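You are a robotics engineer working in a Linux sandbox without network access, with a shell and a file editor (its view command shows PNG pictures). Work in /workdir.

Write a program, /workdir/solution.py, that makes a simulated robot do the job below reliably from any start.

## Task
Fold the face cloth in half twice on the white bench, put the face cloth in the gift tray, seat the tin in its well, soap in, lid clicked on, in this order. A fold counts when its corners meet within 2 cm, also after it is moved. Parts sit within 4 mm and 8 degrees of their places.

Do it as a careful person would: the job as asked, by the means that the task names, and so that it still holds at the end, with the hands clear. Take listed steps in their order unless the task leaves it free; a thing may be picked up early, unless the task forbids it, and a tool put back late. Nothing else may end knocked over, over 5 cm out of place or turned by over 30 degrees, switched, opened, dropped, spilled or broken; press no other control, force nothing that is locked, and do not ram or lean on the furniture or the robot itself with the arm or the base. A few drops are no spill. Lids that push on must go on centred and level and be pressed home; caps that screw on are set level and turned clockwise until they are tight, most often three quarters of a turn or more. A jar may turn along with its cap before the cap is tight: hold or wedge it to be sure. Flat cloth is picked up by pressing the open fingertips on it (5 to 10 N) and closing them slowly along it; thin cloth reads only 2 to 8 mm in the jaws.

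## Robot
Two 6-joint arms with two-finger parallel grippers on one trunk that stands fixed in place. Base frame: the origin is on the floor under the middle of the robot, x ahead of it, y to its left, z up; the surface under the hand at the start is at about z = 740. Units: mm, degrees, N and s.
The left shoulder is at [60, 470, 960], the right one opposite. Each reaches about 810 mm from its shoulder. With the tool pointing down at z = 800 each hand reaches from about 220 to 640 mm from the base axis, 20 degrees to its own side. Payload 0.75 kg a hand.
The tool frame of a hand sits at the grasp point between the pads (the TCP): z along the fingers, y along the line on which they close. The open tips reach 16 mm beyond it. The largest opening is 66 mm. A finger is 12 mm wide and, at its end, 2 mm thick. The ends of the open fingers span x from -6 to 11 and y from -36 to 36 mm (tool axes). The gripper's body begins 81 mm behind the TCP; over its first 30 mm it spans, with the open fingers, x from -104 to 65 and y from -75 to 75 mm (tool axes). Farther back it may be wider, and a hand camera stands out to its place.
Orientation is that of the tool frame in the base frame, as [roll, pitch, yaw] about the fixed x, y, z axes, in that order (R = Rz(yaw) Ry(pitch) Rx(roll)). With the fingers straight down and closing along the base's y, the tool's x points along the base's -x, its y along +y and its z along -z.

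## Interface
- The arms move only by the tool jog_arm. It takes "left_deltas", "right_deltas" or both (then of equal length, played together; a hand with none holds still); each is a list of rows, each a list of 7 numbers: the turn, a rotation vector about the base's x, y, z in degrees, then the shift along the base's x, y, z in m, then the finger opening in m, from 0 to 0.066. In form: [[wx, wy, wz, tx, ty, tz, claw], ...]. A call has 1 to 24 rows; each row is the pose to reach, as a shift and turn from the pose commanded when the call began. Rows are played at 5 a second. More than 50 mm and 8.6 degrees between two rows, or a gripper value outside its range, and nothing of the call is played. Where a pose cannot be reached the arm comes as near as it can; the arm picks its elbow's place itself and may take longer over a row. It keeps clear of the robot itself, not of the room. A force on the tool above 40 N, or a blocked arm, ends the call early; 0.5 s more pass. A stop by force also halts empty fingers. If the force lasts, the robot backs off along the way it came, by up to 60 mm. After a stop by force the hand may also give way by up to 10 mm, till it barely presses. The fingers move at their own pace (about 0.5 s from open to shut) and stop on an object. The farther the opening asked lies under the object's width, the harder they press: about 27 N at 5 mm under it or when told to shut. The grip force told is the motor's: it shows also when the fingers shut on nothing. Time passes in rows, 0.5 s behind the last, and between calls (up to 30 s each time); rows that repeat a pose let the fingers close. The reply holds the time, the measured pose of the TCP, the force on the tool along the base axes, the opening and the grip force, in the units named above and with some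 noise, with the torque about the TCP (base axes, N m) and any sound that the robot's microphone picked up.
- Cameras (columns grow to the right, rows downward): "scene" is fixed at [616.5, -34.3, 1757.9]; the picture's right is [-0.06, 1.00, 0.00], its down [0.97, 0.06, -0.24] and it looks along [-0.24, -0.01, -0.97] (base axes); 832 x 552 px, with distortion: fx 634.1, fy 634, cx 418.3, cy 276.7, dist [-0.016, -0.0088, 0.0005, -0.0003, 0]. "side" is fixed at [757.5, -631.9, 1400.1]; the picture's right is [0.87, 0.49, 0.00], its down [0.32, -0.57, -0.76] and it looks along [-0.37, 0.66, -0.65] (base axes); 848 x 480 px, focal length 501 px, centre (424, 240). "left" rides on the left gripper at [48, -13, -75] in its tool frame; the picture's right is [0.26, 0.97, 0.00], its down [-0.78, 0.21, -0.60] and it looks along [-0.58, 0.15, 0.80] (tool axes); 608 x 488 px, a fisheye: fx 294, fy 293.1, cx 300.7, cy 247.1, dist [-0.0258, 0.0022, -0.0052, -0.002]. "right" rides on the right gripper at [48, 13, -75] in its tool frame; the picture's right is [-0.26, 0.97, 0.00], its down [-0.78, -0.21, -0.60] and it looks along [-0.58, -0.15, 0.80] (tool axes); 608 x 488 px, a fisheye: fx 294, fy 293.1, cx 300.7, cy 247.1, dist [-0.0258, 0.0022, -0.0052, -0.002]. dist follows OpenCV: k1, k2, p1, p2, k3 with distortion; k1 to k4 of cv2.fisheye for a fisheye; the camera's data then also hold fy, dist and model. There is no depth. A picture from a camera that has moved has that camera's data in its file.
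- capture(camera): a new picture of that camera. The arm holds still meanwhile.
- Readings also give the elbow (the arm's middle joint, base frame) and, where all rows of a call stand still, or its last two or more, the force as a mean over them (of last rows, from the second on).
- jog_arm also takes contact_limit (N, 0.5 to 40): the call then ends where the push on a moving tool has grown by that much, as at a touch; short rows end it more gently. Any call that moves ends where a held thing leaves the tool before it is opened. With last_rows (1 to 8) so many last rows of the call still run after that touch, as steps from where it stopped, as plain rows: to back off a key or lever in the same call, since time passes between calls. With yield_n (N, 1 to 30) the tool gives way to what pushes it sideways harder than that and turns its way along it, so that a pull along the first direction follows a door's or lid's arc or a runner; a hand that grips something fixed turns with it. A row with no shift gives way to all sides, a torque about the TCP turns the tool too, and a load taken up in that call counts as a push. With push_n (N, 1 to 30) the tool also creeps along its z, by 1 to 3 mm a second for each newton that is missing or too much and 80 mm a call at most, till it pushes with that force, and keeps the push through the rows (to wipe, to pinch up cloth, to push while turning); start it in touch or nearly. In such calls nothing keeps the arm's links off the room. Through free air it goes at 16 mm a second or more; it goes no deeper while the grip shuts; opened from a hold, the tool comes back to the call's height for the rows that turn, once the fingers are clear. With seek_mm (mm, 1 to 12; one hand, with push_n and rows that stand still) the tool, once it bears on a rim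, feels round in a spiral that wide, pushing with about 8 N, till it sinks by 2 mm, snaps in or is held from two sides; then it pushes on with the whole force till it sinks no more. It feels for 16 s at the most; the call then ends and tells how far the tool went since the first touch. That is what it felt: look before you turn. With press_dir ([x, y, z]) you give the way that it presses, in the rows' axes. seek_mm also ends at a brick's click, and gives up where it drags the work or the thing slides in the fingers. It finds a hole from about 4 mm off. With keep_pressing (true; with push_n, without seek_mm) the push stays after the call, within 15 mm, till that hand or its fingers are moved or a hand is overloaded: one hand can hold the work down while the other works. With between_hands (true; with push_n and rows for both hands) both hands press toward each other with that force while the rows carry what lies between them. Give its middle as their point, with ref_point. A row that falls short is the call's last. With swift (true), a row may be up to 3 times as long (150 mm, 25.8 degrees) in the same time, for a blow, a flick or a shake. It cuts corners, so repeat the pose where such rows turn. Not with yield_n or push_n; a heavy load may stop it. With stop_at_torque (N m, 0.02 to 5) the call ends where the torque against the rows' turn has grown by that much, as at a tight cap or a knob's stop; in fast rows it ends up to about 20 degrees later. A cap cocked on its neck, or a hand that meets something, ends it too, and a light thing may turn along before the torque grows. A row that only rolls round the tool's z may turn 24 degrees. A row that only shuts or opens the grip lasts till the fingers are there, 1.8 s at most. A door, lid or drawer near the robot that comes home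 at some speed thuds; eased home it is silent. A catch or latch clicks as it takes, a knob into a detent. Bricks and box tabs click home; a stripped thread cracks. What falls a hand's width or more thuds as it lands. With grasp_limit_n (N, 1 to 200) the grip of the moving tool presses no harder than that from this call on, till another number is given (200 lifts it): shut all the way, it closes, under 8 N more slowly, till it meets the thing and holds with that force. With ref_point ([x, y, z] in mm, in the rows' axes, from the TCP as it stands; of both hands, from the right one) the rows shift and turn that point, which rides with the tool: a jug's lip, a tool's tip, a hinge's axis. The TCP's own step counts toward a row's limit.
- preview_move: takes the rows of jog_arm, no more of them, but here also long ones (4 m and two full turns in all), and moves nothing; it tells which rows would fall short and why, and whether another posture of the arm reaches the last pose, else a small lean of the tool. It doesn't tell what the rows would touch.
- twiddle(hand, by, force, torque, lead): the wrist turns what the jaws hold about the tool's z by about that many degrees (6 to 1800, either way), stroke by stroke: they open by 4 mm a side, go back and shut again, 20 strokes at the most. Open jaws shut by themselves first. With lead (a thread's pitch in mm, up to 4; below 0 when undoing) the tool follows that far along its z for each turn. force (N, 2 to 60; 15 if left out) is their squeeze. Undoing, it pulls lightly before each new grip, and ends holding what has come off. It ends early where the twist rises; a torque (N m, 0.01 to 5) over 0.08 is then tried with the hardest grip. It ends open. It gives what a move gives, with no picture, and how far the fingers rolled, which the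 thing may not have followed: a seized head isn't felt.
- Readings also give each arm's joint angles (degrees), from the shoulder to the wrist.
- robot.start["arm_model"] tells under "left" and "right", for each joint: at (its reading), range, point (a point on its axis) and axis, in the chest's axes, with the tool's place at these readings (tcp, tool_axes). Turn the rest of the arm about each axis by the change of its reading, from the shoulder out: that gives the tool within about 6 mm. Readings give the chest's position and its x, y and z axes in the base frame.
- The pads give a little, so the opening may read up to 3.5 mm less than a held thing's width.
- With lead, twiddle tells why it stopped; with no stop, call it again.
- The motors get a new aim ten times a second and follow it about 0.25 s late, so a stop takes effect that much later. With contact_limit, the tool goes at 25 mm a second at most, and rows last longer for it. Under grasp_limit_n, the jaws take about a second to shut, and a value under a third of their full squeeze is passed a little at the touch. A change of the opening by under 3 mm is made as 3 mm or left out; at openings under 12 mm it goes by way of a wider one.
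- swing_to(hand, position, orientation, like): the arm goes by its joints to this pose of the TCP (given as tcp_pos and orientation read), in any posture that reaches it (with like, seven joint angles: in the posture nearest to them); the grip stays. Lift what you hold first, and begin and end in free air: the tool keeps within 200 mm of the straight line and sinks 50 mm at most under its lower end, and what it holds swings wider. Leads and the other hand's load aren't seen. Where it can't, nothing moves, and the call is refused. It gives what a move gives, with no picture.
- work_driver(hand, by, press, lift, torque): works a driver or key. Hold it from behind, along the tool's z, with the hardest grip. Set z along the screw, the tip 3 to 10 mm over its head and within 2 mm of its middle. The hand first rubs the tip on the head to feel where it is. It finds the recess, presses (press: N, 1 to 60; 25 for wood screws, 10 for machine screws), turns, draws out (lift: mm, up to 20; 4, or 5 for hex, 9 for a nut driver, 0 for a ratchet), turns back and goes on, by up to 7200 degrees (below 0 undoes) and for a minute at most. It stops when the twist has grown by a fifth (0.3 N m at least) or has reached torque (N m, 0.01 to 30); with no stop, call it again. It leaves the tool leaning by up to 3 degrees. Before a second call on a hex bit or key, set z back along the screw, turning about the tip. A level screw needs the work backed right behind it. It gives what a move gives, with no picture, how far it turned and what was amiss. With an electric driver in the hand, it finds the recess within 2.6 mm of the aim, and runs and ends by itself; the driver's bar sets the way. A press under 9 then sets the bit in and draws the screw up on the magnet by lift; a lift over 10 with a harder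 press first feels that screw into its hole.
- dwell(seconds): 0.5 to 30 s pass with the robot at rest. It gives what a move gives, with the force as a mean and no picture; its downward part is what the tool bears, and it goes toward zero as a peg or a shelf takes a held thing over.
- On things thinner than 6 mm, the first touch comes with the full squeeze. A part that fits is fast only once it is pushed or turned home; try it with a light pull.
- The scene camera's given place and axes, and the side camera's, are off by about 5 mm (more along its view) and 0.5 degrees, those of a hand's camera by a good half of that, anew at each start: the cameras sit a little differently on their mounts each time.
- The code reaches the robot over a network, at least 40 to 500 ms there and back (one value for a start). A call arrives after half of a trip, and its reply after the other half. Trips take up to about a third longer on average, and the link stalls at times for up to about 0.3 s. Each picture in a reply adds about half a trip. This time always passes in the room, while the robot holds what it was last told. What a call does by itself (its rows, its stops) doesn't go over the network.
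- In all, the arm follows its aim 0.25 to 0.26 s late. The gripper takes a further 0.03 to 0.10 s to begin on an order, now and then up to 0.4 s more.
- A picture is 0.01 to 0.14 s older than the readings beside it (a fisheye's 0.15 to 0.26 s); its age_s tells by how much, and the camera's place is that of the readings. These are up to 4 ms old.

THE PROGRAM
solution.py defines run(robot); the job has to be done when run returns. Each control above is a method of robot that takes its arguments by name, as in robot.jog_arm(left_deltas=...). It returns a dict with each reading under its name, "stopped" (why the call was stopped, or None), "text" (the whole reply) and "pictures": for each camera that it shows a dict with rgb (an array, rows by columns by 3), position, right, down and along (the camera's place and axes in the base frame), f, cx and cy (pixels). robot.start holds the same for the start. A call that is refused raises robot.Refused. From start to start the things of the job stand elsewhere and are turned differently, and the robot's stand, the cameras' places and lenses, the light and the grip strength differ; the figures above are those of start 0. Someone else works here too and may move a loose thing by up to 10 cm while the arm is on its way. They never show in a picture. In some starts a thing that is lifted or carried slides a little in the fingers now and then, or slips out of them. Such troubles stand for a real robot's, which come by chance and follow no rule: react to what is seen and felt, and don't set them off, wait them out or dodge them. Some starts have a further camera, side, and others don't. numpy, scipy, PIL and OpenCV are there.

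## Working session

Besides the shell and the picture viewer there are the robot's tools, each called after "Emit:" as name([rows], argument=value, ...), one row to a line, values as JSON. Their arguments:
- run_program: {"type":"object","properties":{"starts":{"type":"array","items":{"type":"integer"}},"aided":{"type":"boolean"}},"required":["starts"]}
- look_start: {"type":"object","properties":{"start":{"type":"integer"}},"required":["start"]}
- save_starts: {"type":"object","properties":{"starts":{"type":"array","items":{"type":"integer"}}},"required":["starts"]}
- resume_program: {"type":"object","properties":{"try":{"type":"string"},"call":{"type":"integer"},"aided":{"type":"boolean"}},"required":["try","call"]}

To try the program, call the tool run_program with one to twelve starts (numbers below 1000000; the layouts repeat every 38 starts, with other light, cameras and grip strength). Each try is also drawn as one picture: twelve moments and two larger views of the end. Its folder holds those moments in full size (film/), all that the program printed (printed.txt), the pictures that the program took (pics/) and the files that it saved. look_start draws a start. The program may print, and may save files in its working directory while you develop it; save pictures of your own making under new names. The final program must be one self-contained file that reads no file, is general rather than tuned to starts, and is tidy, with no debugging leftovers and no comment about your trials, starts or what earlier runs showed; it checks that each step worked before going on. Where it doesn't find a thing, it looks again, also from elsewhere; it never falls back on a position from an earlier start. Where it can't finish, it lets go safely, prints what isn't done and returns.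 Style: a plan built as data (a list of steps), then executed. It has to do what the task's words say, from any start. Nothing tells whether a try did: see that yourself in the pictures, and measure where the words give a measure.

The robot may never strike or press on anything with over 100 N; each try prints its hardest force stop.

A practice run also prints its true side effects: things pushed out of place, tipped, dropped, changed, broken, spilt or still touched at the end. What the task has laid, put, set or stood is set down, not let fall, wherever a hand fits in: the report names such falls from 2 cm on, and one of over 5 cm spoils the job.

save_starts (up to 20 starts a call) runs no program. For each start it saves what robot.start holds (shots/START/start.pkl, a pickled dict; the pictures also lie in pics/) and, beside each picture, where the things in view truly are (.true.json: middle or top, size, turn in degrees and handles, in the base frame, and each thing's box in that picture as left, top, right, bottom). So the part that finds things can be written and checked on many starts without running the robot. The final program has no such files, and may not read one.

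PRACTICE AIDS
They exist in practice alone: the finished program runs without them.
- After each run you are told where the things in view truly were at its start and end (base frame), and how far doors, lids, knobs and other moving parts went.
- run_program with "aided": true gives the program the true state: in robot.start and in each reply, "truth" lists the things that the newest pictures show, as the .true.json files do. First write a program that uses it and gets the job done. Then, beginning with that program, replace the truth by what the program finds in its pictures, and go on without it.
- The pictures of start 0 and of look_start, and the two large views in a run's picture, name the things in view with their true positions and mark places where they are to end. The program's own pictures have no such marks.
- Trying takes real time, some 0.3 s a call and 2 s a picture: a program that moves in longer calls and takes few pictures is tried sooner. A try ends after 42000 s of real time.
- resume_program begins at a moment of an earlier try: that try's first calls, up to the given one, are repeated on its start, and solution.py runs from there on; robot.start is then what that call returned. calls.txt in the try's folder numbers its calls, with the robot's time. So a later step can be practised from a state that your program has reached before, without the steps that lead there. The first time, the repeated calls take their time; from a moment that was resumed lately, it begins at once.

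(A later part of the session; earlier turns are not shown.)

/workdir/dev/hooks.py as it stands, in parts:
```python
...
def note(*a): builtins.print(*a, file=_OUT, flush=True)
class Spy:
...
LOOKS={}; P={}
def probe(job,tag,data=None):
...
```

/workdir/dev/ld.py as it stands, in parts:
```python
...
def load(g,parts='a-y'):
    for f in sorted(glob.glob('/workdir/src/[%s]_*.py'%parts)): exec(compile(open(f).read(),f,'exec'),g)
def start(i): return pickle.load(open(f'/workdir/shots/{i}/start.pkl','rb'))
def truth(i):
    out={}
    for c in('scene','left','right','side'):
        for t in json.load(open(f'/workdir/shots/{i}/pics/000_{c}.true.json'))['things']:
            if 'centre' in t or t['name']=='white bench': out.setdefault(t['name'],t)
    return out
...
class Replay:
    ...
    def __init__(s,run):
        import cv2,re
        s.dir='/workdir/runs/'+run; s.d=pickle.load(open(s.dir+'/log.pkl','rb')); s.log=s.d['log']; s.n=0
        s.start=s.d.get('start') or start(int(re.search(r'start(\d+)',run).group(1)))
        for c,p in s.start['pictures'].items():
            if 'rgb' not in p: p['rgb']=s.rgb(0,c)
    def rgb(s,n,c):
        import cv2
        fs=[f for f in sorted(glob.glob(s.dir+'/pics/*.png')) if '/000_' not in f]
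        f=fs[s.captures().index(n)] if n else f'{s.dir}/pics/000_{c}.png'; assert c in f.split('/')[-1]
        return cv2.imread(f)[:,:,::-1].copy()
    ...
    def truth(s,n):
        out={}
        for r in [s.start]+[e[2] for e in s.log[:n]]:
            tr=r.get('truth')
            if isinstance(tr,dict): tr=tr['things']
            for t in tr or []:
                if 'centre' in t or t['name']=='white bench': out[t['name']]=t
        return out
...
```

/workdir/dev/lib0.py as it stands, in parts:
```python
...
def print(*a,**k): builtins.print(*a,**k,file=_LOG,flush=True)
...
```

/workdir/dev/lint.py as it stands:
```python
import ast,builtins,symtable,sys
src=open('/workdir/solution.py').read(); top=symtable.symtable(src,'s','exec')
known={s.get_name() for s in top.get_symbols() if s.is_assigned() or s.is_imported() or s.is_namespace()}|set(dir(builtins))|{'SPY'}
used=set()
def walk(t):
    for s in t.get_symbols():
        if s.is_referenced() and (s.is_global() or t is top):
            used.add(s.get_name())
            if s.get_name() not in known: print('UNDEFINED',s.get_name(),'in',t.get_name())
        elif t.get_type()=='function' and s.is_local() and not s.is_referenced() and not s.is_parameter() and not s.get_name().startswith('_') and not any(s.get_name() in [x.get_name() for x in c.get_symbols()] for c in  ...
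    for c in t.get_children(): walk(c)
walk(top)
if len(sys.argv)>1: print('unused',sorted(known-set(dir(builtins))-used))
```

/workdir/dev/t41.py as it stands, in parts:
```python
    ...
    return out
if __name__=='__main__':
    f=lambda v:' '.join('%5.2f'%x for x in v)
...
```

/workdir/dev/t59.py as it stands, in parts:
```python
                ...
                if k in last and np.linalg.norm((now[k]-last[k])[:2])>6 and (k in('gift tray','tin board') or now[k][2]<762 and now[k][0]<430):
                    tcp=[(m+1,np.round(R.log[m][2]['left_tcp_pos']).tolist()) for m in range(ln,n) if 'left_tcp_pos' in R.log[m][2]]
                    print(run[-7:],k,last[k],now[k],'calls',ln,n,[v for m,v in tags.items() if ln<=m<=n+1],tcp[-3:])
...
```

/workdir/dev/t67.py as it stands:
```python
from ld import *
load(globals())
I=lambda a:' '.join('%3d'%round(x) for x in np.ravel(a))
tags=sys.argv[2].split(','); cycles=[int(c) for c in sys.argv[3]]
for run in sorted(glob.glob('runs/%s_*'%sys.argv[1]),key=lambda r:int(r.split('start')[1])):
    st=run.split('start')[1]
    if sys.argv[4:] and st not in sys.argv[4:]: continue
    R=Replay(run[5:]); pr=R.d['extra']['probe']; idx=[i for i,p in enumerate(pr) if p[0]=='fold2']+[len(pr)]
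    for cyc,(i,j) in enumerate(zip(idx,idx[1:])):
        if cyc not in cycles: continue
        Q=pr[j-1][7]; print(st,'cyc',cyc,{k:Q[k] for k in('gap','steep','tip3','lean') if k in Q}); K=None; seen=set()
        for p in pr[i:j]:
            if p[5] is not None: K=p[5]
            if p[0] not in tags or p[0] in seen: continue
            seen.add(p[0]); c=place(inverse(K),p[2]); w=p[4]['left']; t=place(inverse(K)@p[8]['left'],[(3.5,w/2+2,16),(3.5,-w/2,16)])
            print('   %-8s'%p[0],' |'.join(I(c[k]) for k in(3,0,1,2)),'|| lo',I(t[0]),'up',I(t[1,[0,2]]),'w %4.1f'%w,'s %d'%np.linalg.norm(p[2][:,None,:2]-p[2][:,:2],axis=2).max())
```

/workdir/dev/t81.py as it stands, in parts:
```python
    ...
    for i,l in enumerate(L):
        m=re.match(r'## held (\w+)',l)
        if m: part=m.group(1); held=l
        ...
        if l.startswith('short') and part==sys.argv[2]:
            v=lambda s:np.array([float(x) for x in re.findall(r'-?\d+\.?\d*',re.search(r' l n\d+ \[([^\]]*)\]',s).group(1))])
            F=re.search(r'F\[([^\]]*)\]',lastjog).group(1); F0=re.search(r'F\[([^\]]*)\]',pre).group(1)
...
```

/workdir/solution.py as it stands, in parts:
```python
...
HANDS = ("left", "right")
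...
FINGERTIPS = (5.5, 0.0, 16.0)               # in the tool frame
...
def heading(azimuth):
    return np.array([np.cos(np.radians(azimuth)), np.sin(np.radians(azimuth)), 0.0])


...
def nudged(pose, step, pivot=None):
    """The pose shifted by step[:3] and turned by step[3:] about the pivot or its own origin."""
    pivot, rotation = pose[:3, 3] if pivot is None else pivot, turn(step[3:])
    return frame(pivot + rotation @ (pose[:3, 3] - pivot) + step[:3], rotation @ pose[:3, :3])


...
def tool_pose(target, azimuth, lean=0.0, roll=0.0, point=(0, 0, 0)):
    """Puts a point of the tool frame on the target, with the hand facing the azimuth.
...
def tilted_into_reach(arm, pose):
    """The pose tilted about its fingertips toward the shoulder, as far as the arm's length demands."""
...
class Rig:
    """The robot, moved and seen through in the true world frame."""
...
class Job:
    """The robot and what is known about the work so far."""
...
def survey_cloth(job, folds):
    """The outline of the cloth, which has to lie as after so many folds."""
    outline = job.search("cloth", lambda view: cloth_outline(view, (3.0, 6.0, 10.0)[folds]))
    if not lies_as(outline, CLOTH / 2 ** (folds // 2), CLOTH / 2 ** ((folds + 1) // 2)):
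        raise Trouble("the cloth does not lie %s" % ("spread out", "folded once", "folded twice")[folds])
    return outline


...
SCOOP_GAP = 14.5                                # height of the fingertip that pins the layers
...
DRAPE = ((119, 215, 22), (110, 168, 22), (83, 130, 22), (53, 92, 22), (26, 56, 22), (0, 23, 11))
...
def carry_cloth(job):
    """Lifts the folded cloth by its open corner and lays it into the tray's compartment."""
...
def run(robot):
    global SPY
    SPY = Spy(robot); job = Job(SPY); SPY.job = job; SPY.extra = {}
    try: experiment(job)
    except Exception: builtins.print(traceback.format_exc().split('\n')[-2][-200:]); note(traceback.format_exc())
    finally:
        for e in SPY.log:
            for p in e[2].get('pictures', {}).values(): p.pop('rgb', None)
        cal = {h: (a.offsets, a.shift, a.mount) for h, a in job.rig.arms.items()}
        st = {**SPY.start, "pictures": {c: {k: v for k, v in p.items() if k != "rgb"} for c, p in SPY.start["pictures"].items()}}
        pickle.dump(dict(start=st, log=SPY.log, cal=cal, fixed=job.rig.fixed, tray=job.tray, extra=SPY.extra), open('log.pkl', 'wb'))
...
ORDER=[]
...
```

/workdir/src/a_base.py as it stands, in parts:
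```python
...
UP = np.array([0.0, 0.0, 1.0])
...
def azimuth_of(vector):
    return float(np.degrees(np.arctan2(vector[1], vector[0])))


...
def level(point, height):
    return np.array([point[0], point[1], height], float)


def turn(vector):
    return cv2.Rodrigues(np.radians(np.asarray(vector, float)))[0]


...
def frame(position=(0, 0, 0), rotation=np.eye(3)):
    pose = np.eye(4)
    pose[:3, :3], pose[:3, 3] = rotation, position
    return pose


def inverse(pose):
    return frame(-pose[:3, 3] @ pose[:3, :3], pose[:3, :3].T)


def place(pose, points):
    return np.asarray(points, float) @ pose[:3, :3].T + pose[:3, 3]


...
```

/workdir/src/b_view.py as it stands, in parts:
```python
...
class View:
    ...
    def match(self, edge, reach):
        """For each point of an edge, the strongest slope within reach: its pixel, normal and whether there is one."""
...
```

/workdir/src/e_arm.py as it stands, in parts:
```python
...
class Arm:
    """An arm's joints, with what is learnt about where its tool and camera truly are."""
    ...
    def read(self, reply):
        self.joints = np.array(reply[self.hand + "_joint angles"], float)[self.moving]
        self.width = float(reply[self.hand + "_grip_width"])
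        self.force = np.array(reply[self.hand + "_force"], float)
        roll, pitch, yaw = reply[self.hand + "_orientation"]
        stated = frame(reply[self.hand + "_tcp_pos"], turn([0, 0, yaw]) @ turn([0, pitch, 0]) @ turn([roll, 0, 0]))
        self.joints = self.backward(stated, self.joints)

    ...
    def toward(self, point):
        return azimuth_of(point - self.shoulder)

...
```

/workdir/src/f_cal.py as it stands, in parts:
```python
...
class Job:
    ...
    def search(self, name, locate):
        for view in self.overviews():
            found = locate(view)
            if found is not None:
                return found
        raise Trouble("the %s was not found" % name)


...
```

```bash
cd /workdir && cat > dev/t82.py <<'EOF'
from ld import *
load(globals())
I=lambda a:' '.join('%3d'%round(x) for x in np.ravel(a))
rows=[];F=[];Y=[]
for rn in sys.argv[1].split(','):
  for run in sorted(glob.glob('runs/%s_*'%rn),key=lambda r:int(r.split('start')[1])):
    R=Replay(run[5:]); d=R.d; pr=d['extra'].get('probe',[]); g={}
    for p in pr: g.setdefault(p[0],p)
    if 'fold2' not in g: continue
    f1=g['fold1'][2]; K=frame(level(f1[3],740),turn(UP*azimuth_of(f1[2]-f1[3]))); Ki=inverse(K); C=lambda t:place(Ki,g[t][2])
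    arm=Arm('right',R.start); arm.offsets,arm.shift,arm.mount=d['cal']['right']
    def tips(n): arm.read(R.log[n-1][2]); return place(Ki,arm.tips),arm.width
    ns=[n for n in range(g['fold1'][1]+1,g['lift2'][1]+1) if 'push_n' in R.log[n-1][1]]
    (t0,w0),(t1,w1)=tips(ns[-2]),tips(ns[-1])
    c,f1,l,dn=C('fold2'),C('fold1'),C('lift2'),C('down2'); tip=place(Ki,g['down2'][3]['right']); lt=place(Ki,g['lift2'][3]['right'])
    aims=[p for p in pr if p[0]=='aim2']; est=place(Ki,aims[-1][5][0]); cs=place(Ki,g['fold1'][5])
    f=dict(c03x=(f1[0]-f1[3])[0],c03y=(f1[0]-f1[3])[1],c12x=(f1[1]-f1[2])[0],c12y=(f1[1]-f1[2])[1],w=g['down2'][4]['right']*10,
      depth=f1[2][0]-t0[0],drift=(t1-t0)[0],drifty=(t1-t0)[1],z0=t0[2],z1=t1[2],a=302-(t1-l[3])[0],
      tipx=(tip-dn[3])[0],tipy=(tip-dn[3])[1],estx=(est-dn[3])[0],esty=(est-dn[3])[1],l2x=(l[2]-lt)[0],l2y=(l[2]-lt)[1],l2z=(l[2]-lt)[2],
      s1x=(l[3]-f1[3])[0],s1y=(l[3]-f1[3])[1],s2x=(dn[3]-l[3])[0],s2y=(dn[3]-l[3])[1],s3x=(c[3]-dn[3])[0],gy=(t1-f1[2])[1],tipz=tip[2],
      d2x=(dn[2]-tip)[0],d2z=(dn[2]-tip)[2],L=np.linalg.norm(cs[2]-cs[3])-302,L0=f1[2][0]-302,na=len(aims))
    y=[(c[2]-c[3])[0]-f['tipx'],(c[2]-c[3])[1]-f['tipy'],(c[2]-c[3])[0],(c[2]-c[3])[1]]
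    F.append(list(f.values())); Y.append(y); rows.append((y[0],rn,run.split('start')[1].rjust(3),I(y),'|',I(list(f.values()))))
names=list(f); print(' '*25,*['%3s'%n[:3] for n in names])
if len(sys.argv)>2:
  for r in sorted(rows): print(*r[1:])
F=np.array(F);Y=np.array(Y); pickle.dump((names,F,Y,rows),open('/tmp/f2.pkl','wb'))
ok=np.abs(Y-np.median(Y,0)).max(1)<16; F=F[ok];Y=Y[ok]; print(len(F),dict(zip(names,zip(F.mean(0).round(1).tolist(),F.std(0).round(1).tolist()))))
for k in (0,1):
    sel=[]; print('xy'[k],'mean %.1f sd %.1f; final mean %.1f sd %.1f'%(Y[:,k].mean(),Y[:,k].std(),Y[:,k+2].mean(),Y[:,k+2].std()))
    for it in range(6):
        def loo(s):
            A=np.c_[np.ones(len(F)),F[:,s]]; H=A@np.linalg.pinv(A); r=(Y[:,k]-H@Y[:,k])/(1-np.diag(H)); return r.std()
        j=min((j for j in range(len(names)) if j not in sel),key=lambda j:loo(sel+[j])); sel.append(j)
        A=np.c_[np.ones(len(F)),F[:,sel]]; b=np.linalg.lstsq(A,Y[:,k],rcond=None)[0]; print('  %.2f'%loo(sel),dict(zip([names[j] for j in sel],b[1:].round(2).tolist())))
EOF
python3 dev/t82.py 029,030,031,032,033,034 v
```

```text
                          c03 c03 c12 c12   w dep dri dri  z0  z1   a tip tip est est l2x l2y l2z s1x s1y s2x s2y s3x  gy tip d2x d2z   L  L0  na
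033  96 -56  66 -10   0 | -10  -1  -9   6  64  16  -3   1   1   3  40  46 -66   2   4  35  46   6  19   2  -2   0   0 -65  18  27   9  10  -2   2
029  92 -55  67  -8  -5 |  -9  -4 -11   1  61  18  -2   1   1   3  41  47 -72   5   1  37  56  12  20   2   0   0   0 -73  21  14  17   9  -1   2
030  92 -52  64  -6  -5 |  -9   0 -14   5  61  19  -5   0   1   3  41  46 -69   4   6  32  53  16  17   1   0   0   2 -70  19  26  22  11  -1   2
034 115 -49  65  -9 -10 |  -8  -2  -6   1  59  18  -4   0   1   2  42  40 -75   0  -4  39  61  12  18   2   0   0   0 -75  20  21  12   4  -2   2
029  80 -49  65  -5  -3 |  -9  -3  -8   5  58  19  -2   2   1   3  41  44 -68   1   1  36  51   9  18   1  -1  -1   0 -67  20  17   6   4  -2   2
034 124 -48  51 -13 -11 | -14   4 -10  19  62  17  -5   1   2   4  43  36 -62  -3   9  27  43  10  11   1   0  -1   0 -55  22  19   7  -6 -10   2
032  80 -47  62  -5  -5 |  -9  -4  -8   6  58  19  -4   0   2   3  40  42 -67  -1   1  35  49   7  15   2  -1  -2   0 -68  18  13   7   3  -2   2
030  80 -47  61  -7  -6 | -11  -1 -10   6  58  19  -5   0   2   3  42  40 -67  -2   1  35  48   6  16   2  -1  -1   0 -67  18  11   8   8  -2   2
033 112 -46  60  -7  -5 | -11   1 -13   4  61  20  -4   0   1   2  45  39 -65  -5   4  40  52   4  20   3  -3  -7   0 -71  20  24   6  10  -1   2
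031 107 -45  67  -5  -4 |  -8   0  -9   4  61  18  -5   2   1   2  40  40 -71  -1   2  38  53   2  16   1  -1  -1   0 -68  20  27   9   7  -1   2
029  78 -45  64  -7  -3 | -10  -1 -11   2  63  21  -5  -1   3   4  44  38 -67  -4   1  34  59  16  17   2  -1  -3   4 -75  18  22  20   6  -2   2
034 125 -45  69  -5  -4 | -13  -4 -14   3  64  21  -4   1   0   1  41  40 -73  -3   0  39  60   8  14   0   0   0   0 -73  20  32  27   8  -2   2
034 138 -45  66  -6  -4 |  -5   1  -6   4  63  18  -4   0   0   1  41  38 -70   0   3  39  55  10  18   1   0   0   0 -71  21  27  17   2  -1   2
031 102 -44  67 -10  -7 |  -9   0  -8   3  59  20  -3   1   2   3  43  34 -74  -6  -1  39  56   2  16   2   0   0   0 -75  21  22   5   6  -3   2
031  80 -44  66  -2   1 |  -8   2  -6   2  61  18  -2   1   1   3  40  42 -65   0   5  30  55  19  16   1   0   0   0 -70  19  17  23   1  -3   2
032  88 -44  68  -4  -6 |  -9  -3 -13   1  64  19  -4  -1   2   3  41  40 -74  -2   0  38  55  10  18   1   0   0   0 -72  20  24  33   8   0   2
031  78 -43  62  -4  -7 | -10  -2 -10   2  61  19  -4   0   3   4  46  39 -69  -2   0  33  59  18  21   2  -5 -14  -1 -74  20  17  38   7  -2   3
034 137 -42  67   1   1 |  -7  -2  -6   1  62  17  -3   0   3   4  38  43 -66   6   7  32  51  12  17   3   0  -2   4 -69  16  17  32   4  -1   2
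031  76 -42  61  -3  -6 | -10  -1 -10   3  68  16  -4   1   2   3  38  39 -67   0   4  35  49   4  17   1   0  -1   0 -66  20  19   6   7  -1   2
029 102 -42  69  -8  -4 |  -8  -2  -7   3  64  19  -3   1   2   3  43  34 -73  -5  -3  38  54   5  19   2   0   0   0 -72  21  30   6   5  -3   2
031  88 -42  66   0  -8 |  -4   0  -6  -4  56  19  -3   0   2   3  42  41 -74   3   1  30  62  22  19   1   0  -1   0 -76  20  -7  28   1  -1   2
032 107 -41  65  -2 -11 | -10  -4  -9   1  68  15  -6   0   1   2  37  39 -76  -4   0  33  59   9  13   1   0  -1   1 -74  18  16  35   7  -3   2
030 107 -41  69  -6  -3 |  -8  -1 -10   0  65  15  -3   1   1   2  37  35 -73  -3   0  36  61   7  17   1   0  -1   0 -74  20  28  31   6  -2   2
031  92 -40  73   4   9 |  -6   8  -9  -1  62  19  -5   0   1   3  40  44 -65   8  11  30  62  17  15   2   0   0   0 -75  20   6  29   7  -1   2
030  76 -40  62   1  -9 |  -8   1  -8   3  62  18  -5   0   2   3  39  41 -71   1   5  36  50   3  15   1   0   0   0 -68  20  23   6   6  -1   2
029  97 -40  74  -7  -3 | -14  -6 -20   5  56  19  -4   1   2   4  43  33 -77  -8  -2  29  55  24  20   3   1   0   1 -75  19  23  29  15   0   2
031  97 -40  65  -6 -10 | -15  -3 -14   5  64  18  -5   0   2   3  41  34 -75  -9  -1  37  57   4  14   1   0   0   1 -74  18  18   8  12  -4   2
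030  88 -40  66   1  -6 |  -8  -5  -9  -1  62  20  -4   0   2   3  40  41 -72  -1  -1  36  54  12  14   2   0   0   2 -72  18  10  39   5  -2   2
029  85 -39  71   1   0 |  -5  -2  -7  -3  64  17  -4   1   4   5  39  40 -71   2  -2  31  66  15  18   2   0  -2   1 -79  20   0  26   3  -1   2
030  85 -39  71  -1  -4 | -11  -5 -13   2  64  17  -3   1   4   5  41  38 -75  -2  -1  36  58   9  19   1  -1  -2   0 -75  20  22  35   9  -2   2
029 107 -39  68  -4  -9 | -13  -3 -14   2  68  18  -5   0   1   2  39  35 -77  -7   0  35  60   7  15   1   0   0   2 -73  16  23  36  13  -1   2
034 129 -39  71  -3  -1 |  -3   1  -4  -5  58  22  -3   0   1   2  41  36 -71   2   3  37  61  13  16   0  -1   0   1 -77  19  19  37  -1  -1   2
031  81 -39  65  -3 -10 | -11  -4 -11   6  66  21  -4   0   2   3  43  36 -75  -5  -2  40  48   6  15   2   0   0   0 -69  21  30  13   7  -3   2
029  79 -38  67  -3 -10 |  -8  -3 -13   4  62  20  -3   1   1   2  42  35 -77  -5   0  39  48   5  19   2   0   0   0 -70  19  29  10   8   0   2
033 105 -38  62   1  -6 | -12  -2 -10   5  60  18  -5   1   1   2  40  40 -68  -1   4  35  47  11  11   0   0   0   0 -65  19  27  16   3  -7   2
032  89 -38  72   0  -3 |  -9  -6  -8   0  62  18  -4   1   3   4  39  38 -75  -2  -2  33  62  12  15   2   0   0   0 -79  19   8  37   8  -3   2
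031  89 -38  80  -1   3 | -10  -9 -11   0  62  18  -3   1   3   4  41  37 -77  -2  -2  37  65  11  18   2   0  -1   0 -80  19  23  32  10  -2   2
029  76 -38  67   0  -8 |  -9  -5 -11   1  70  13  -4   1   2   3  36  38 -75  -2   1  34  57   9  16   2   0  -1   0 -68  19  17  35   8  -2   2
032  92 -38  69   5  -2 |  -8  -4 -11   2  63  20  -5   0   1   3  41  43 -72   3   1  37  51   3  15   1   0   0   0 -70  18  26   9   7  -1   2
034 136 -38  68   0  -6 |  -7  -5  -8  -1  62  18  -4   1   4   5  41  38 -74  -1   2  35  63  12  17   1   0   0   3 -77  19  18  26   4  -2   2
032  97 -38  70  -1  -2 |  -9  -1  -8   3  63  18  -3   2   2   3  41  37 -72  -3   1  30  62  20  17   0   0   0   2 -76  19  15  30   5  -3   2
034 131 -38  70  -2  -3 |  -7   1  -9   1  63  16  -3   2   5   6  41  36 -73  -5  -1  38  62  10  20   1   0  -1   2 -77  20  24  33   7  -2   2
029  81 -38  74  -6  -7 | -12  -4 -14   2  59  19  -4   0   2   4  41  32 -81  -8  -3  42  59  -4  17   3   0   0   0 -77  21  35  11  11  -1   2
031  79 -37  68   0  -5 |  -6  -1 -12   1  64  18  -3   1   1   2  39  37 -73  -3   0  36  58  11  17   1   0   0   2 -72  17  23  28   5  -1   2
032  81 -37  66  -1  -5 | -10  -1 -11   1  66  20  -4   0   2   3  43  36 -71  -4   1  39  58  12  17   2   0  -2   1 -75  20  23  33   7  -2   2
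033  90 -37  67   3  -3 | -10  -2 -10   3  60  21  -4   0   2   3  41  40 -70  -1   3  36  48   6  14   3   0   0   0 -68  18  21  15   5  -2   2
032 102 -37  75   0  -1 |  -5   2  -5   2  64  18  -3   1   2   3  40  37 -76  -3   1  35  61  17  16   2   0   0   0 -77  21  12  43   1  -3   2
034 122 -37  75  -1   0 | -10  -2  -9   1  62  18  -3   0   1   3  41  36 -75  -3   1  37  58  14  16   1   0   0   0 -76  19  21  41   5  -4   2
033  94 -37  68  -6  -8 | -11  -2 -11   4  65  21  -7   1   2   3  44  31 -76  -7  -2  37  55   1  15   1   1  -2   3 -71  17  30  13   9  -1   2
029  89 -37  74   1  -1 | -10  -3 -10   1  62  17  -6   0   3   4  40  38 -75  -3  -2  33  61  11  13   1   0   0   0 -78  19  13  40   8  -4   2
032  76 -37  68   5  -5 |  -6   0  -7  -1  62  17  -5   0   2   3  39  42 -73   2   3  34  56  10  15   2   0   0   0 -72  20  15  32   4  -1   2
030  81 -37  71  -2  -4 | -10  -6 -10   2  66  22  -3   2   2   3  45  34 -75  -2  -2  43  52  -6  18   4   0  -1   1 -72  19  36  10   7  -2   2
034 133 -36  67   4  -4 |  -7  -6 -11   2  69  20  -4   0   4   5  42  40 -70  -1   2  31  57  17  17   1   0  -1   2 -72  20  13  24   7  -1   2
033  83 -36  66  -1  -8 |  -9  -2 -11   3  65  19  -2   1   4   5  40  35 -74  -6  -1  40  55  -3  18   2   0   0   0 -73  20  27   6  11  -1   2
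029  88 -36  67   5  -5 |  -7  -3 -11   1  62  20  -5   0   1   3  40  41 -72   0   0  34  54  14  14   1   0   0   0 -70  18   9  39   3  -2   2
032  78 -35  67   1  -1 |  -9  -3 -10   0  65  23  -1   1   3   4  43  36 -68  -3  -1  33  57  20  18   1   0   0   1 -72  20  15  32   7   0   2
032  79 -35  73   5  -4 |  -6  -3  -7   1  65  18  -5   1   1   2  39  40 -77  -1  -1  37  58   8  15   1   0   0   0 -73  20  20  33   3  -1   2
030  89 -34  74   4   0 |  -9  -5  -9  -1  66  18  -5   1   3   5  40  38 -74  -2  -2  31  62  15  14   2   0   0   0 -77  19   8  32   7  -3   2
031  85 -34  75   6   1 |  -5  -5  -7  -2  60  18  -2   2   4   6  39  40 -74   1  -2  32  64  16  18   1   0   0   0 -77  20  11  32   4  -1   2
033 111 -34  70   2  -4 |  -7  -1 -10  -1  58  23  -1   1   2   4  43  35 -74  -4  -2  40  62  15  17   1   0   0   1 -75  19  15  35   2  -1   2
030  78 -33  68   1  -1 |  -9  -1 -10   1  63  22  -2   1   2   4  42  34 -69  -3   1  36  58  15  17   2  -1   0   0 -73  22  14  36   7  -1   2
033 109 -33  72  11  -1 | -11 -14 -21  -4  63  19  -6   1   2   4  41  44 -72   5   2  32  60  17  16   1 -20  -2   1 -72  19  17  26  -2   0   3
033  82 -32  70   5  -4 |  -7  -1  -8   1  62  22  -3   1   2   4  42  37 -74  -1   0  33  58  15  16   2   0   0   1 -73  20  13  34   3  -1   2
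034 151 -32  72   3   0 |  -6   1  -7  -3  66  20  -4   1   3   4  41  35 -72  -4   1  37  61  12  16   0   0   0   1 -76  18  15  33   3  -1   2
030 102 -32  73   4  -2 |  -6  -2  -8   0  66  20  -5   1   2   3  41  36 -75  -3  -3  36  63  13  15   2   0   0   0 -78  20  14  35   4  -1   2
032  85 -31  76  18   8 |   1   2  -4   0  60  19  -2   1   4   6  38  49 -68  13   5  26  66  20  14   2 -21   0   1 -76  19  14  32  -3  -2   3
034 139 -31  73   8   0 |  -3   1  -6   1  67  21  -4   0   3   4  40  39 -73  -1   2  38  57   6  14   2  -3   1   0 -74  20  25  30   0  -1   2
030  97 -27  77  13   9 |   3   7 -13   0  64  17  -5   1   2   3  39  41 -68   2   8  32  64  15  16  -1   0   0   0 -78  18  10  38  -2  -1   2
030  79 -27  77  13   5 |   0   6  -2   0  66  21  -5   1   1   2  43  40 -71  -1   7  37  61  13  15   2   0   0   0 -75  18  24  35  -2  -2   2
65 {'c03x': (-8.3, 3.0), 'c03y': (-1.9, 3.3), 'c12x': (-9.7, 3.2), 'c12y': (1.5, 2.4), 'w': (62.8, 3.0), 'depth': (18.9, 1.9), 'drift': (-4.0, 1.1), 'drifty': (0.7, 0.7), 'z0': (2.0, 1.0), 'z1': (3.3, 1.0), 'a': (40.9, 1.9), 'tipx': (38.3, 3.1), 'tipy': (-72.2, 3.5), 'estx': (-1.7, 3.2), 'esty': (0.8, 2.9), 'l2x': (35.5, 3.1), 'l2y': (57.0, 4.7), 'l2z': (10.5, 6.1), 's1x': (16.4, 1.9), 's1y': (1.5, 0.8), 's2x': (-0.6, 2.6), 's2y': (-0.7, 2.0), 's3x': (0.6, 1.0), 'gy': (-73.1, 3.5), 'tipz': (19.3, 1.1), 'd2x': (19.1, 7.9), 'd2z': (24.9, 11.7), 'L': (5.7, 3.5), 'L0': (-1.6, 1.2), 'na': (2.0, 0.2)}
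x mean -38.9 sd 4.9; final mean -0.6 sd 5.0
  4.44 {'d2z': 0.2}
  4.22 {'d2z': 0.18, 'w': 0.5}
  3.93 {'d2z': 0.19, 'w': 0.58, 'depth': 0.82}
  3.74 {'d2z': 0.16, 'w': 0.6, 'depth': 0.8, 'z1': 1.31}
  3.56 {'d2z': 0.12, 'w': 0.61, 'depth': 0.77, 'z1': 1.35, 'c03x': 0.48}
  3.36 {'d2z': 0.1, 'w': 0.56, 'depth': 0.79, 'z1': 1.24, 'c03x': 0.59, 'tipy': -0.38}
y mean 68.5 sd 4.3; final mean -3.7 sd 4.0
  3.12 {'gy': -0.86}
  2.90 {'gy': -0.84, 's2y': 0.69}
  2.72 {'gy': -0.84, 's2y': 0.99, 'na': 5.52}
  2.65 {'gy': -0.71, 's2y': 0.95, 'na': 4.73, 'd2z': 0.07}
  2.56 {'gy': -0.73, 's2y': 0.94, 'na': 4.6, 'd2z': 0.1, 'd2x': 0.11}
  2.50 {'gy': -0.71, 's2y': 0.87, 'na': 4.68, 'd2z': 0.1, 'd2x': 0.1, 'drifty': 0.98}
```

```bash
cd /workdir && sed -n '/^def scooping/,/^def open_corner/p;/^def slide_along/,/^def scooping/p;/^def scoop_openings/,/^def /p' runs/032_start76/solution.py | head -70; grep -n "^LAYING" runs/032_start76/solution.py; sed -n '/^def laying/,/^def lay_down/p' runs/033_start83/solution.py; sed -n 979,981p runs/032_start76/solution.py; sed -n 40,66p runs/034_start115/calls.txt | cut -c1-150; grep -n "## fold2" -B6 runs/034_start115/out.txt | cut -c1-150
```

```text
def scoop_openings():
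    return np.arange(P["w0"], P["gap"] / np.cos(np.radians(P["steep"])) - 3.5, -3.0)


def scooping(lean):
def scooping(lean):
    """Poses in which the upper fingertip stays on the cloth while the lower one slides under its edge.

    They are given in the open corner's frame: x runs across that edge into the cloth, y out over the other open edge.
    """
    openings = scoop_openings()
    rolls = -np.degrees(np.arcsin(P["gap"] / (openings + 2)))
    rest = ((openings[0] + 2) * np.cos(np.radians(rolls[0])) - P["out3"], -P["in3"], P["gap"])
    return np.array([tool_pose(rest, 90, lean, roll, (FINGERTIPS[0], -opening / 2, FINGERTIPS[2]))
                     for opening, roll in zip(openings, rolls)])


def slide_along_bench(rig, poses, openings):
def slide_along_bench(rig, poses, openings):
    """Sets the lower fingertip down in the first pose, and keeps it pressed on through the others."""
    """Sets the lower fingertip down in the first pose, and keeps it pressed on through the others."""
    arm = rig.left
    arm = rig.left
    for _ in range(4):
    for _ in range(4):
        height = arm.pose[2, 3]
        height = arm.pose[2, 3]
        rig.press("left", P["push3"], [arm.opening] * 3)
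        rig.press("left", P["push3"], [arm.opening] * 3)
        if height - arm.pose[2, 3] < 1.5:
        if height - arm.pose[2, 3] < 1.5:
            break
            break
    probe(None, "touch3", None)
    probe(None, "touch3", None)
    sunk = UP * (arm.pose[2, 3] - poses[0][2, 3])
    sunk = UP * (arm.pose[2, 3] - poses[0][2, 3])
    poses, openings = [moved(pose, sunk) for pose in poses for _ in range(P["slow"])], np.repeat(openings, P["slow"])
    poses, openings = [moved(pose, sunk) for pose in poses for _ in range(P["slow"])], np.repeat(openings, P["slow"])
    rig.trace("left", poses, openings)
    rig.trace("left", poses, openings)




def open_corner(job, azimuth, floor=0.0):
def open_corner(job, azimuth, floor=0.0):
    outline = job.survey_cloth(10.0 + floor)
    corners = corners_of(outline, azimuth)
    azimuth = azimuth_of(corners[2] + corners[3] - corners[0] - corners[1])
    return outline, frame(level(outer_corner(outline, azimuth + 45), BENCH + floor), turn(UP * (azimuth - 90)))


def clamp_corner(job, outline, corner, scoop):
    """The left hand takes all four layers by their faces at the open corner."""
    rig, arm = job.rig, job.rig.left
    poses, openings = corner @ scoop, scoop_openings()
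    rig.follow({"left": [tilted_into_reach(arm, moved(poses[0], UP * 110)), moved(poses[0], UP * 50)]}, step=40, opening=openings[0], grasp_limit_n=200)
    rig.settle("left", moved(poses[0], UP * 24), within=2, tries=2)
    probe(job, "hover3", corner)
    rig.follow({"left": poses[:1]}, step=5, hold=1)
    slide_along_bench(rig, poses, openings)
    probe(job, "under3", corner)
    rig.grip(["left"], 0, 3)
    probe(job, "pinch3", corner)


def laying(arm, corner, hold, lowest=2):
    """The poses that let the hanging cloth down and draw it out, until its open corner has come to this frame."""
    inward, axis = corner[:3, :3] @ heading(-45), corner[:3, 1]
983:LAYING = ((140, 215, 1), (130, 168, 1), (98, 130, 0.9), (62, 92, 0.7), (30, 56, 0.45), (10, 26, 0.2), (0, 2, 0))
def laying(arm, corner, hold, lowest=2):
    """The poses that let the hanging cloth down and draw it out, until its open corner has come to this frame."""
    inward, poses = corner[:3, :3] @ heading(-45), []
    for back, height in [each[:2] for each in LAYING if each[1] > lowest + 10] + [(0, lowest)]:
        tip = max(P["tip3"], np.interp(height, [2, 26, 56, 92], [0, -12, -27, -45]))
        twist = P["twist3"] * np.interp(height, [26, 56, 92], [0, 0.6, 1])
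        grip = corner @ hold @ frame(rotation=turn(UP * twist))
        grip = moved(grip, place(corner @ hold, FINGERTIPS) - place(grip, FINGERTIPS))
        poses.append(tilted_into_reach(arm, nudged(grip, np.r_[inward * back * P["far3"] + UP * height, corner[:3, 1] * tip], place(grip, FINGERTIPS))))
    return poses


def lay_down(job, corner, path, scoop):
P = dict(op1=40, out1=7, roll1=3, back1=35, low1=14, rel1=26, sweep1=5, side1=10, wide1=10, op2=50, out2=8, roll2=6, gx2=71, back2=39, shift2=-4, low2=22, rel2=30, sweep2=5,
         phi=0, push3=4, w0=62, gap=19, steep=58, out3=10, in3=24, slow=1, far3=.85, tip3=-20, rise3=20, fast3=1)
CLOTH, LAYER = 302.0, 4.5
40 66.0 s jog_arm
41 66.2 s capture
42 67.0 s capture
43 71.0 s jog_arm
44 72.3 s jog_arm
45 73.3 s jog_arm
46 74.4 s jog_arm
47 74.5 s capture
48 76.8 s jog_arm
49 78.0 s jog_arm
50 80.5 s jog_arm
51 81.8 s jog_arm
52 85.9 s jog_arm
53 86.0 s capture
54 87.8 s jog_arm
55 88.0 s capture
56 89.4 s jog_arm
57 91.2 s jog_arm
58 94.8 s jog_arm
59 95.0 s capture
60 96.0 s capture
61 100.7 s jog_arm
62 103.2 s jog_arm
63 105.8 s jog_arm
64 106.0 s capture
65 108.4 s jog_arm
66 109.7 s jog_arm
72-57 jog_arm t 91.2  r n6 [ 362.4 -128.4  866.5] F[ 6.2  6.3 -0.6] w30.1 
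73-58 jog_arm t 94.8  l n14 [334.4 487.5 975.1] F[-4.8 -1.  -2.5] w49.7 r n14 [ 346.1 -469.7  978.6] F[-0.3  1.9 -4. ] w30.1 
74-59 capture scene
75-size [160.7501678466797, 157.56619262695312] 1.0247576860664005
76-60 capture scene
77-size [160.81503295898438, 157.48988342285156] 1.0251524055962458
78:## fold2 [[432.0, -55.0, 749.0], [421.0, -43.0, 752.0], [423.0, -53.0, 762.0], [433.0, -62.0, 743.0]]
```

```bash
cd /workdir && cat > dev/mkstate.py <<'EOF'
# mkstate.py RUN TAG BACK : job states just before probe TAG (BACK calls earlier), for resume_program
from ld import *
import os,re
from multiprocessing import Pool
def one(run):
    R=Replay(run[5:]); n=[p[1] for p in R.d['extra']['probe'] if p[0]==sys.argv[2]][0]
    while R.log[n-1][0]!='jog_arm': n-=1
    os.makedirs('/tmp/mk%d'%os.getpid(),exist_ok=True); src=open('/workdir/'+run+'/solution.py').read(); os.chdir('/tmp/mk%d'%os.getpid())
    G={'__name__':'s'}; exec(compile(src,'s','exec'),G); G['print']=lambda *a,**k:None
    class Stop(BaseException): pass
    orig=R.reply
    def reply(k):
        if k>n: raise Stop
        return orig(k)
    R.reply=reply
    G['SPY']=S=G['Spy'](R); job=G['Job'](S); S.job=job; S.extra={}
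    try: G['experiment'](job)
    except Stop: pass
    os.chdir('/workdir')
    return dict(run=run[5:],n=n,time=R.log[n-1][2]['time'],tcp=R.log[n-1][2]['left_tcp_pos'],arms={h:dict(a.__dict__) for h,a in job.rig.arms.items()},fixed=job.rig.fixed,whites=job.rig.whites,
      tray=job.tray,near_edge=job.near_edge,ORDER=G['ORDER'],W=S.W,truth=S.truth,start={**R.start,'pictures':{c:{k:v for k,v in p.items() if k!='rgb'} for c,p in R.start['pictures'].items()}})
runs=sorted(glob.glob('runs/%s_*'%sys.argv[1]))
with Pool(4) as p: out=p.map(one,runs)
pickle.dump(out,open('dev/states_%s.pkl'%sys.argv[1],'wb'))
for s in out: print(s['run'],s['n'],s['time'])
EOF
nproc; time python3 dev/mkstate.py 034 fold2; ls -la dev/states_034.pkl
```

```text
2
034_start115 58 94.8
034_start122 59 118.9
034_start124 67 135.3
034_start125 64 115.9
034_start129 56 110.7
034_start131 58 121.6
034_start133 73 127.5
034_start136 56 91.7
034_start137 58 101.2
034_start138 65 115.2
034_start139 59 100.2
034_start151 60 111.0
-rw-r--r-- 1 agent agent 150418 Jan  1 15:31 dev/states_034.pkl
real	0m48.400s
user	1m23.246s
sys	0m9.485s
```

```bash
cd /workdir && cat > dev/resume.py <<'EOF'
# ---- resume support
def run(robot):
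    global SPY
    t=robot.start['time']; tcp=np.array(robot.start['left_tcp_pos'])
    S=min(STATES,key=lambda s:abs(s['time']-t)+np.abs(tcp-s['tcp']).sum()); print(S['run'],'dt %.1f'%(t-S['time']),np.abs(tcp-S['tcp']).max().round(1),end=' ')
    SPY=Spy(robot); SPY.truth={**S['truth'],**SPY.truth}; SPY.W=S['W']; ORDER[:]=S['ORDER']; SPY.extra={}
    job=Job.__new__(Job); rig=job.rig=Rig.__new__(Rig); SPY.job=job
    job.tray,job.scene,job.near_edge,job.way_down,job.let_go_at=S['tray'],None,S['near_edge'],{},{}
    rig.robot,rig.sounds,rig.fixed,rig.whites,rig.arms=SPY,'',S['fixed'],S['whites'],{}
    for h in HANDS:
        a=rig.arms[h]=Arm.__new__(Arm); a.__dict__.update(S['arms'][h]); a.read(robot.start)
    rig.left,rig.right=rig.arms['left'],rig.arms['right']
    try: experiment(job)
    except Exception: builtins.print(traceback.format_exc().split('\n')[-2][-200:]); note(traceback.format_exc())
    finally:
        for e in SPY.log:
            for p in e[2].get('pictures', {}).values(): p.pop('rgb', None)
        cal = {h: (a.offsets, a.shift, a.mount) for h, a in job.rig.arms.items()}
        pickle.dump(dict(start=S['start'], log=SPY.log, cal=cal, fixed=job.rig.fixed, tray=job.tray, extra=SPY.extra, source=S['run']), open('log.pkl', 'wb'))
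EOF
cat > dev/rbuild.sh <<'EOF'
#!/bin/bash
# rbuild.sh xN RUN : build for resume_program
cd /workdir
python3 - "$2" > /tmp/states.py <<'PY'
import sys,zlib,base64
print("import zlib,base64\nSTATES=pickle.loads(zlib.decompress(base64.b64decode(%r)))"%base64.b64encode(zlib.compress(open('/workdir/dev/states_%s.pkl'%sys.argv[1],'rb').read())).decode())
PY
cat src/[a-y]_*.py dev/hooks.py /tmp/states.py dev/resume.py dev/$1.py > solution.py
python3 -m py_compile solution.py && python3 dev/lint.py && wc -l solution.py
EOF
chmod +x dev/rbuild.sh
cat > dev/x20.py <<'EOF'
LOOKS.update(pinch3=['left'],down3=['left'],open3=['left'],carried=['left'])
P.update(pin=59.4,tip=22,twist=0,rise=26,last=11)
SCOOP_OPENINGS = np.arange(66.0, 23.0, -3.0)
def scooping(corner, lean):
    rolls = -np.degrees(np.arcsin(SCOOP_GAP / (SCOOP_OPENINGS + 2)))
    return [corner @ tool_pose((P['pin'], -24, SCOOP_GAP), 90, lean, roll, np.add(FINGERTIPS, (0, -opening / 2, 0)))
            for opening, roll in zip(SCOOP_OPENINGS, rolls)]
def draping(arm, corner, lean):
    grip, inward, out = scooping(corner, lean)[-1], corner[:3, :3] @ heading(-45), []
    tips = place(grip, FINGERTIPS)
    for back, height, _ in DRAPE:
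        if back == 0: height = P['rise']
        flatter = P['last'] if back == 0 else min(P['tip'], 27) if height < 60 else P['tip']
        twisted = nudged(grip, np.r_[0, 0, 0, grip[:3, 2] * P['twist'] * np.interp(height, [30, 56, 92], [0, 0.6, 1])], tips)
        out.append(tilted_into_reach(arm, nudged(twisted, np.r_[inward * back + UP * height, -corner[:3, 1] * flatter], tips)))
    return out
def experiment(job):
    t0=_time.time()
    carry_cloth(job); survey_cloth(job,2); probe(job,'end'); print('real %d s'%(_time.time()-t0))
EOF
dev/rbuild.sh x20 034
```

```text
1739 solution.py
```

Emit:
resume_program(try="034_start115", call=58, aided=true)

```text
start 115: the program ran to its end; ended at 139 s after 22 calls; force stops 0; side effects: none; picture: runs/035_start115/film.png
truly, at the start (base frame, mm): face cloth middle [504.0, -229.0, 743.0], its own corners [[309.0, -124.0, 743.0], [396.0, -413.0, 743.0], [689.0, -330.0, 743.0], [601.0, -41.0, 743.0]], 100% lying open; white bench top [630.0, 140.0, 740.0], turned -90.0 degrees; gift tray top [532.0, 207.0, 745.0], turned -90.0 degrees; gift tray middle [532.0, 169.0, 754.0], turned -90.0 degrees; soap tin middle [289.0, 269.0, 760.0], turned 101.0 degrees; round soap middle [316.0, 155.0, 758.0], turned 90.0 degrees; soap tin lid middle [293.0, 33.0, 752.0], turned 10.0 degrees; tin board middle [316.0, 155.0, 743.0], turned -90.0 degrees
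truly, at the end (base frame, mm): face cloth middle [540.0, 188.0, 762.0], its own corners [[601.0, 268.0, 751.0], [592.0, 270.0, 763.0], [600.0, 265.0, 769.0], [595.0, 256.0, 748.0]], 26% lying open; white bench top [630.0, 140.0, 740.0], turned -90.0 degrees; gift tray top [532.0, 207.0, 745.0], turned -90.0 degrees; gift tray middle [532.0, 169.0, 754.0], turned -90.0 degrees; soap tin middle [289.0, 269.0, 760.0], turned 101.0 degrees; round soap middle [316.0, 155.0, 758.0], turned 90.0 degrees; soap tin lid middle [293.0, 33.0, 752.0], turned 10.0 degrees; folded yellow t-shirt middle [454.0, 506.0, 775.0], turned -89.0 degrees; folded yellow t-shirt middle [471.0, 511.0, 755.0], turned -91.0 degrees; shirt board middle [460.0, 510.0, 743.0], turned -90.0 degrees; tin board middle [316.0, 155.0, 743.0], turned -90.0 degrees
034_start115 dt 0.0 0.2 f22 c14 e14 real 233 s
```

Emit:
resume_program(try="034_start136", call=56, aided=true)

```text
start 136: the program ran to its end; ended at 135 s after 23 calls; force stops 0; side effects: none; picture: runs/036_start136/film.png
truly, at the start (base frame, mm): face cloth middle [517.0, -96.0, 743.0], its own corners [[343.0, 41.0, 743.0], [379.0, -259.0, 743.0], [681.0, -228.0, 743.0], [645.0, 72.0, 743.0]], 100% lying open; white bench top [680.0, 240.0, 740.0], turned -90.0 degrees; gift tray top [559.0, 285.0, 745.0], turned -95.0 degrees; gift tray middle [555.0, 247.0, 754.0], turned -95.0 degrees; soap tin middle [339.0, 369.0, 760.0], turned -118.0 degrees; round soap middle [361.0, 247.0, 758.0], turned 92.0 degrees; soap tin lid middle [337.0, 126.0, 752.0], turned 68.0 degrees; tin board middle [361.0, 247.0, 743.0], turned -88.0 degrees; folded yellow t-shirt middle [504.0, 606.0, 775.0], turned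 -89.0 degrees
truly, at the end (base frame, mm): face cloth middle [565.0, 281.0, 761.0], its own corners [[639.0, 359.0, 752.0], [633.0, 352.0, 759.0], [639.0, 343.0, 766.0], [635.0, 350.0, 748.0]], 26% lying open; white bench top [680.0, 240.0, 740.0], turned -90.0 degrees; gift tray top [559.0, 285.0, 745.0], turned -95.0 degrees; gift tray middle [555.0, 247.0, 754.0], turned -95.0 degrees; soap tin middle [339.0, 369.0, 760.0], turned -118.0 degrees; round soap middle [361.0, 247.0, 758.0], turned 92.0 degrees; soap tin lid middle [337.0, 126.0, 752.0], turned 68.0 degrees; folded yellow t-shirt middle [504.0, 606.0, 775.0], turned -89.0 degrees; folded yellow t-shirt middle [521.0, 611.0, 755.0], turned -91.0 degrees; shirt board middle [510.0, 610.0, 743.0], turned -90.0 degrees; tin board middle [361.0, 247.0, 743.0], turned -88.0 degrees
034_start136 dt 0.0 0.2 f12 c16 e16 real 244 s
```

```bash
cd /workdir; ls -lat runs | head -5; ls -la --time-style=full-iso $(ls -dt runs/* | head -2)
```

```text
total 1012
drwxr-xr-x   4 agent agent  4096 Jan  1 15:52 036_start136
drwxr-xr-x 251 agent agent 12288 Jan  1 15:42 .
drwxr-xr-x   4 agent agent  4096 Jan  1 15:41 035_start115
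drwxr-xr-x   4 agent agent  4096 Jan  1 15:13 034_start124
runs/035_start115:
total 1440
drwxr-xr-x   4 agent agent    4096 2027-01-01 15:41:47.358241946 +0000 .
drwxr-xr-x 251 agent agent   12288 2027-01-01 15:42:45.806239321 +0000 ..
-rw-r--r--   1 agent agent    1445 1970-01-01 00:00:00.000000000 +0000 calls.txt
drwxr-xr-x   2 agent agent    4096 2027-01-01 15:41:47.346241947 +0000 film
-rw-r--r--   1 agent agent 1193583 1970-01-01 00:00:00.000000000 +0000 film.png
-rw-r--r--   1 agent agent   90214 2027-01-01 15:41:33.571805719 +0000 log.pkl
-rw-r--r--   1 agent agent    2549 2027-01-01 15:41:33.562242566 +0000 out.txt
drwxr-xr-x   2 agent agent    4096 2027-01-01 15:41:32.890108611 +0000 pics
-rw-r--r--   1 agent agent      47 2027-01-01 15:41:33.562242566 +0000 printed.txt
-rw-r--r--   1 agent agent  143576 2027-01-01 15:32:49.942472427 +0000 solution.py

runs/036_start136:
total 1524
drwxr-xr-x   4 agent agent    4096 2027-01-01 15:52:45.022212411 +0000 .
drwxr-xr-x 251 agent agent   12288 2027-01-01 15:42:45.806239321 +0000 ..
-rw-r--r--   1 agent agent    1427 1970-01-01 00:00:00.000000000 +0000 calls.txt
drwxr-xr-x   2 agent agent    4096 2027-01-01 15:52:45.010212412 +0000 film
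-rw-r--r--   1 agent agent 1278033 1970-01-01 00:00:00.000000000 +0000 film.png
-rw-r--r--   1 agent agent   93607 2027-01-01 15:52:32.121614628 +0000 log.pkl
-rw-r--r--   1 agent agent    2727 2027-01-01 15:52:32.114212991 +0000 out.txt
drwxr-xr-x   2 agent agent    4096 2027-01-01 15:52:31.452220097 +0000 pics
-rw-r--r--   1 agent agent      47 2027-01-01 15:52:32.114212991 +0000 printed.txt
-rw-r--r--   1 agent agent  143576 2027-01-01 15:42:45.814930770 +0000 solution.py
```

```bash
cd /workdir && python3 - <<'EOF'
s=open('dev/ld.py').read()
s=s.replace("""            if 'rgb' not in p: p['rgb']=s.rgb(0,c)""","""            if 'rgb' not in p: p['rgb']=s.rgb(0,c) if 'source' not in s.d else cv2.imread('/workdir/runs/%s/pics/000_%s.png'%(s.d['source'],c))[:,:,::-1].copy()""")
open('dev/ld.py','w').write(s)
EOF
for r in 035 036; do python3 dev/t67.py $r fold2,touch3,under3,pinch3,lift3,down3,open3,carried 0; done; ls runs/035_start115/pics
```

```text
115 cyc 0 {}
   fold2     19   7   3 | 12   6   9 |  0  -5  12 | 10  -3  22 || lo -551 -73 220 up -499 220 w 49.7 s 22
   touch3    20   7   3 | 13   6  10 |  1  -4  13 | 13  -2  27 || lo  -7 -22   2 up  59  18 w 65.8 s 21
   under3    37   1   8 | 31  -2  15 | 29  -9  20 | 34  -5  50 || lo  36 -23   3 up  57  16 w 23.4 s 12
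   pinch3    43   1  10 | 36  -1  25 | 36  -9  26 | 32  -5  50 || lo  44 -23   9 up  53  15 w  9.1 s 12
   lift3     56 -19  43 | 46 -19  55 | 46 -27  55 | 32 -24  76 || lo  60 -42  44 up  66  52 w  8.4 s 24
   down3     40  -5  34 | 31  -7  48 | 30 -15  49 | 19 -12  70 || lo  43 -24  34 up  51  41 w  8.4 s 21
   open3     20 -12   3 | 12  -2  22 |  7 -13  33 | 14  -2  39 || lo  23 -22  14 up  71  62 w 66.1 s 13
   carried   18 -14   3 |  6  -8   6 |  4 -17  18 |  9  -9  24 || lo  23 -21 109 up  71 158 w 66.1 s 14
136 cyc 0 {}
   fold2      7   8   3 |  1   4   9 | -1  -1  14 |  7   2  22 || lo -474 -81 217 up -422 216 w 49.9 s 12
   touch3     7   8   3 |  1   4   9 | -1   0  14 |  8   2  26 || lo  -6 -21   1 up  60  17 w 65.9 s 11
   under3    31   3   3 | 28   2  13 | 26  -3  20 | 33   2  54 || lo  36 -21   2 up  57  16 w 23.7 s 8
   pinch3    41   3  10 | 36   3  21 | 34  -3  27 | 31   2  55 || lo  44 -20  10 up  55  18 w 11.7 s 10
   lift3     55 -19  44 | 48 -20  51 | 43 -25  56 | 30 -21  82 || lo  58 -43  45 up  66  55 w 11.0 s 25
   down3     42  -2  32 | 35  -1  42 | 31  -6  48 | 22  -2  75 || lo  44 -22  33 up  53  42 w 11.0 s 20
   open3     21   1  17 | 17   2  25 | 11  -4  34 | 11   1  57 || lo  25 -22  14 up  72  62 w 65.8 s 11
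   carried   -5  -7   3 |-14  -4   7 | -7  -9  14 |  2  -2  21 || lo  26 -21 109 up  74 157 w 65.8 s 16
074_scene.json
074_scene.png
079_scene.json
079_scene.png
085_left.json
085_left.png
090_scene.json
090_scene.png
092_left.json
092_left.png
095_left.json
095_left.png
097_left.json
097_left.png
099_scene.json
099_scene.png
```

```bash
cd /workdir && cat > dev/t83.py <<'EOF'
from ld import *
import re
load(globals())
out=[]
for rn in sys.argv[1].split(','):
  for run in sorted(glob.glob('runs/%s_*'%rn)):
    R=Replay(run[5:]); L=open(run+'/out.txt').read().split('\n'); part=None; n=0
    arm=Arm('left',R.start); arm.offsets,arm.shift,arm.mount=R.d['cal']['left']
    for l in L:
        m=re.match(r'(\d+) (capture|jog)',l)
        if m:
            n=int(m.group(1))
            if m.group(2)=='capture': cap=n
        m=re.match(r'## held (\w+)',l)
        if m: part=m.group(1)
        if l.startswith('miss'): miss=np.array(re.search(r'\[([^\]]*)\]',l).group(1).split(),float)
        if l.startswith('short') and part=='lid':
            T=R.truth(cap); d=np.subtract(T['soap tin lid']['centre'],T['soap tin']['centre'])
            arm.read(R.log[cap-2][2]); a,ja=arm.tips,arm.joints; arm.read(R.log[n-1][2]); b,jb=arm.tips,arm.joints
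            K=turn(UP*arm.toward(a)); s=float(l.split()[1])
            out.append(np.r_[s,(miss@K)[:2],(d@K)[:2],(b-a)@K,(jb-ja)])
out=np.array(out); np.set_printoptions(precision=1); print('short|miss r,t|true r,t|move r t z|joints'); print(out[np.argsort(out[:,0])])
print((out[:,3:5]-out[:,1:3]).mean(0),(out[:,3:5]-out[:,1:3]).std(0))
EOF
python3 dev/t83.py 034,028,026,027
```

```text
short|miss r,t|true r,t|move r t z|joints
[[-3.4 -0.3  0.5 ... -0.5 -4.   0. ]
 [-2.4 -0.1 -0.5 ... -0.3 -1.7  0.2]
 [-1.7 -0.5  0.4 ...  0.1 -0.6  0.1]
 ...
 [ 6.5 -0.8  0.2 ...  0.  -1.5  0.1]
 [ 6.5  0.4  0.6 ... -0.  -0.7 -0.3]
 [ 8.1  0.7  0.1 ...  0.1 -1.5 -0.2]]
[0.4 0.1] [0.6 0.4]
```

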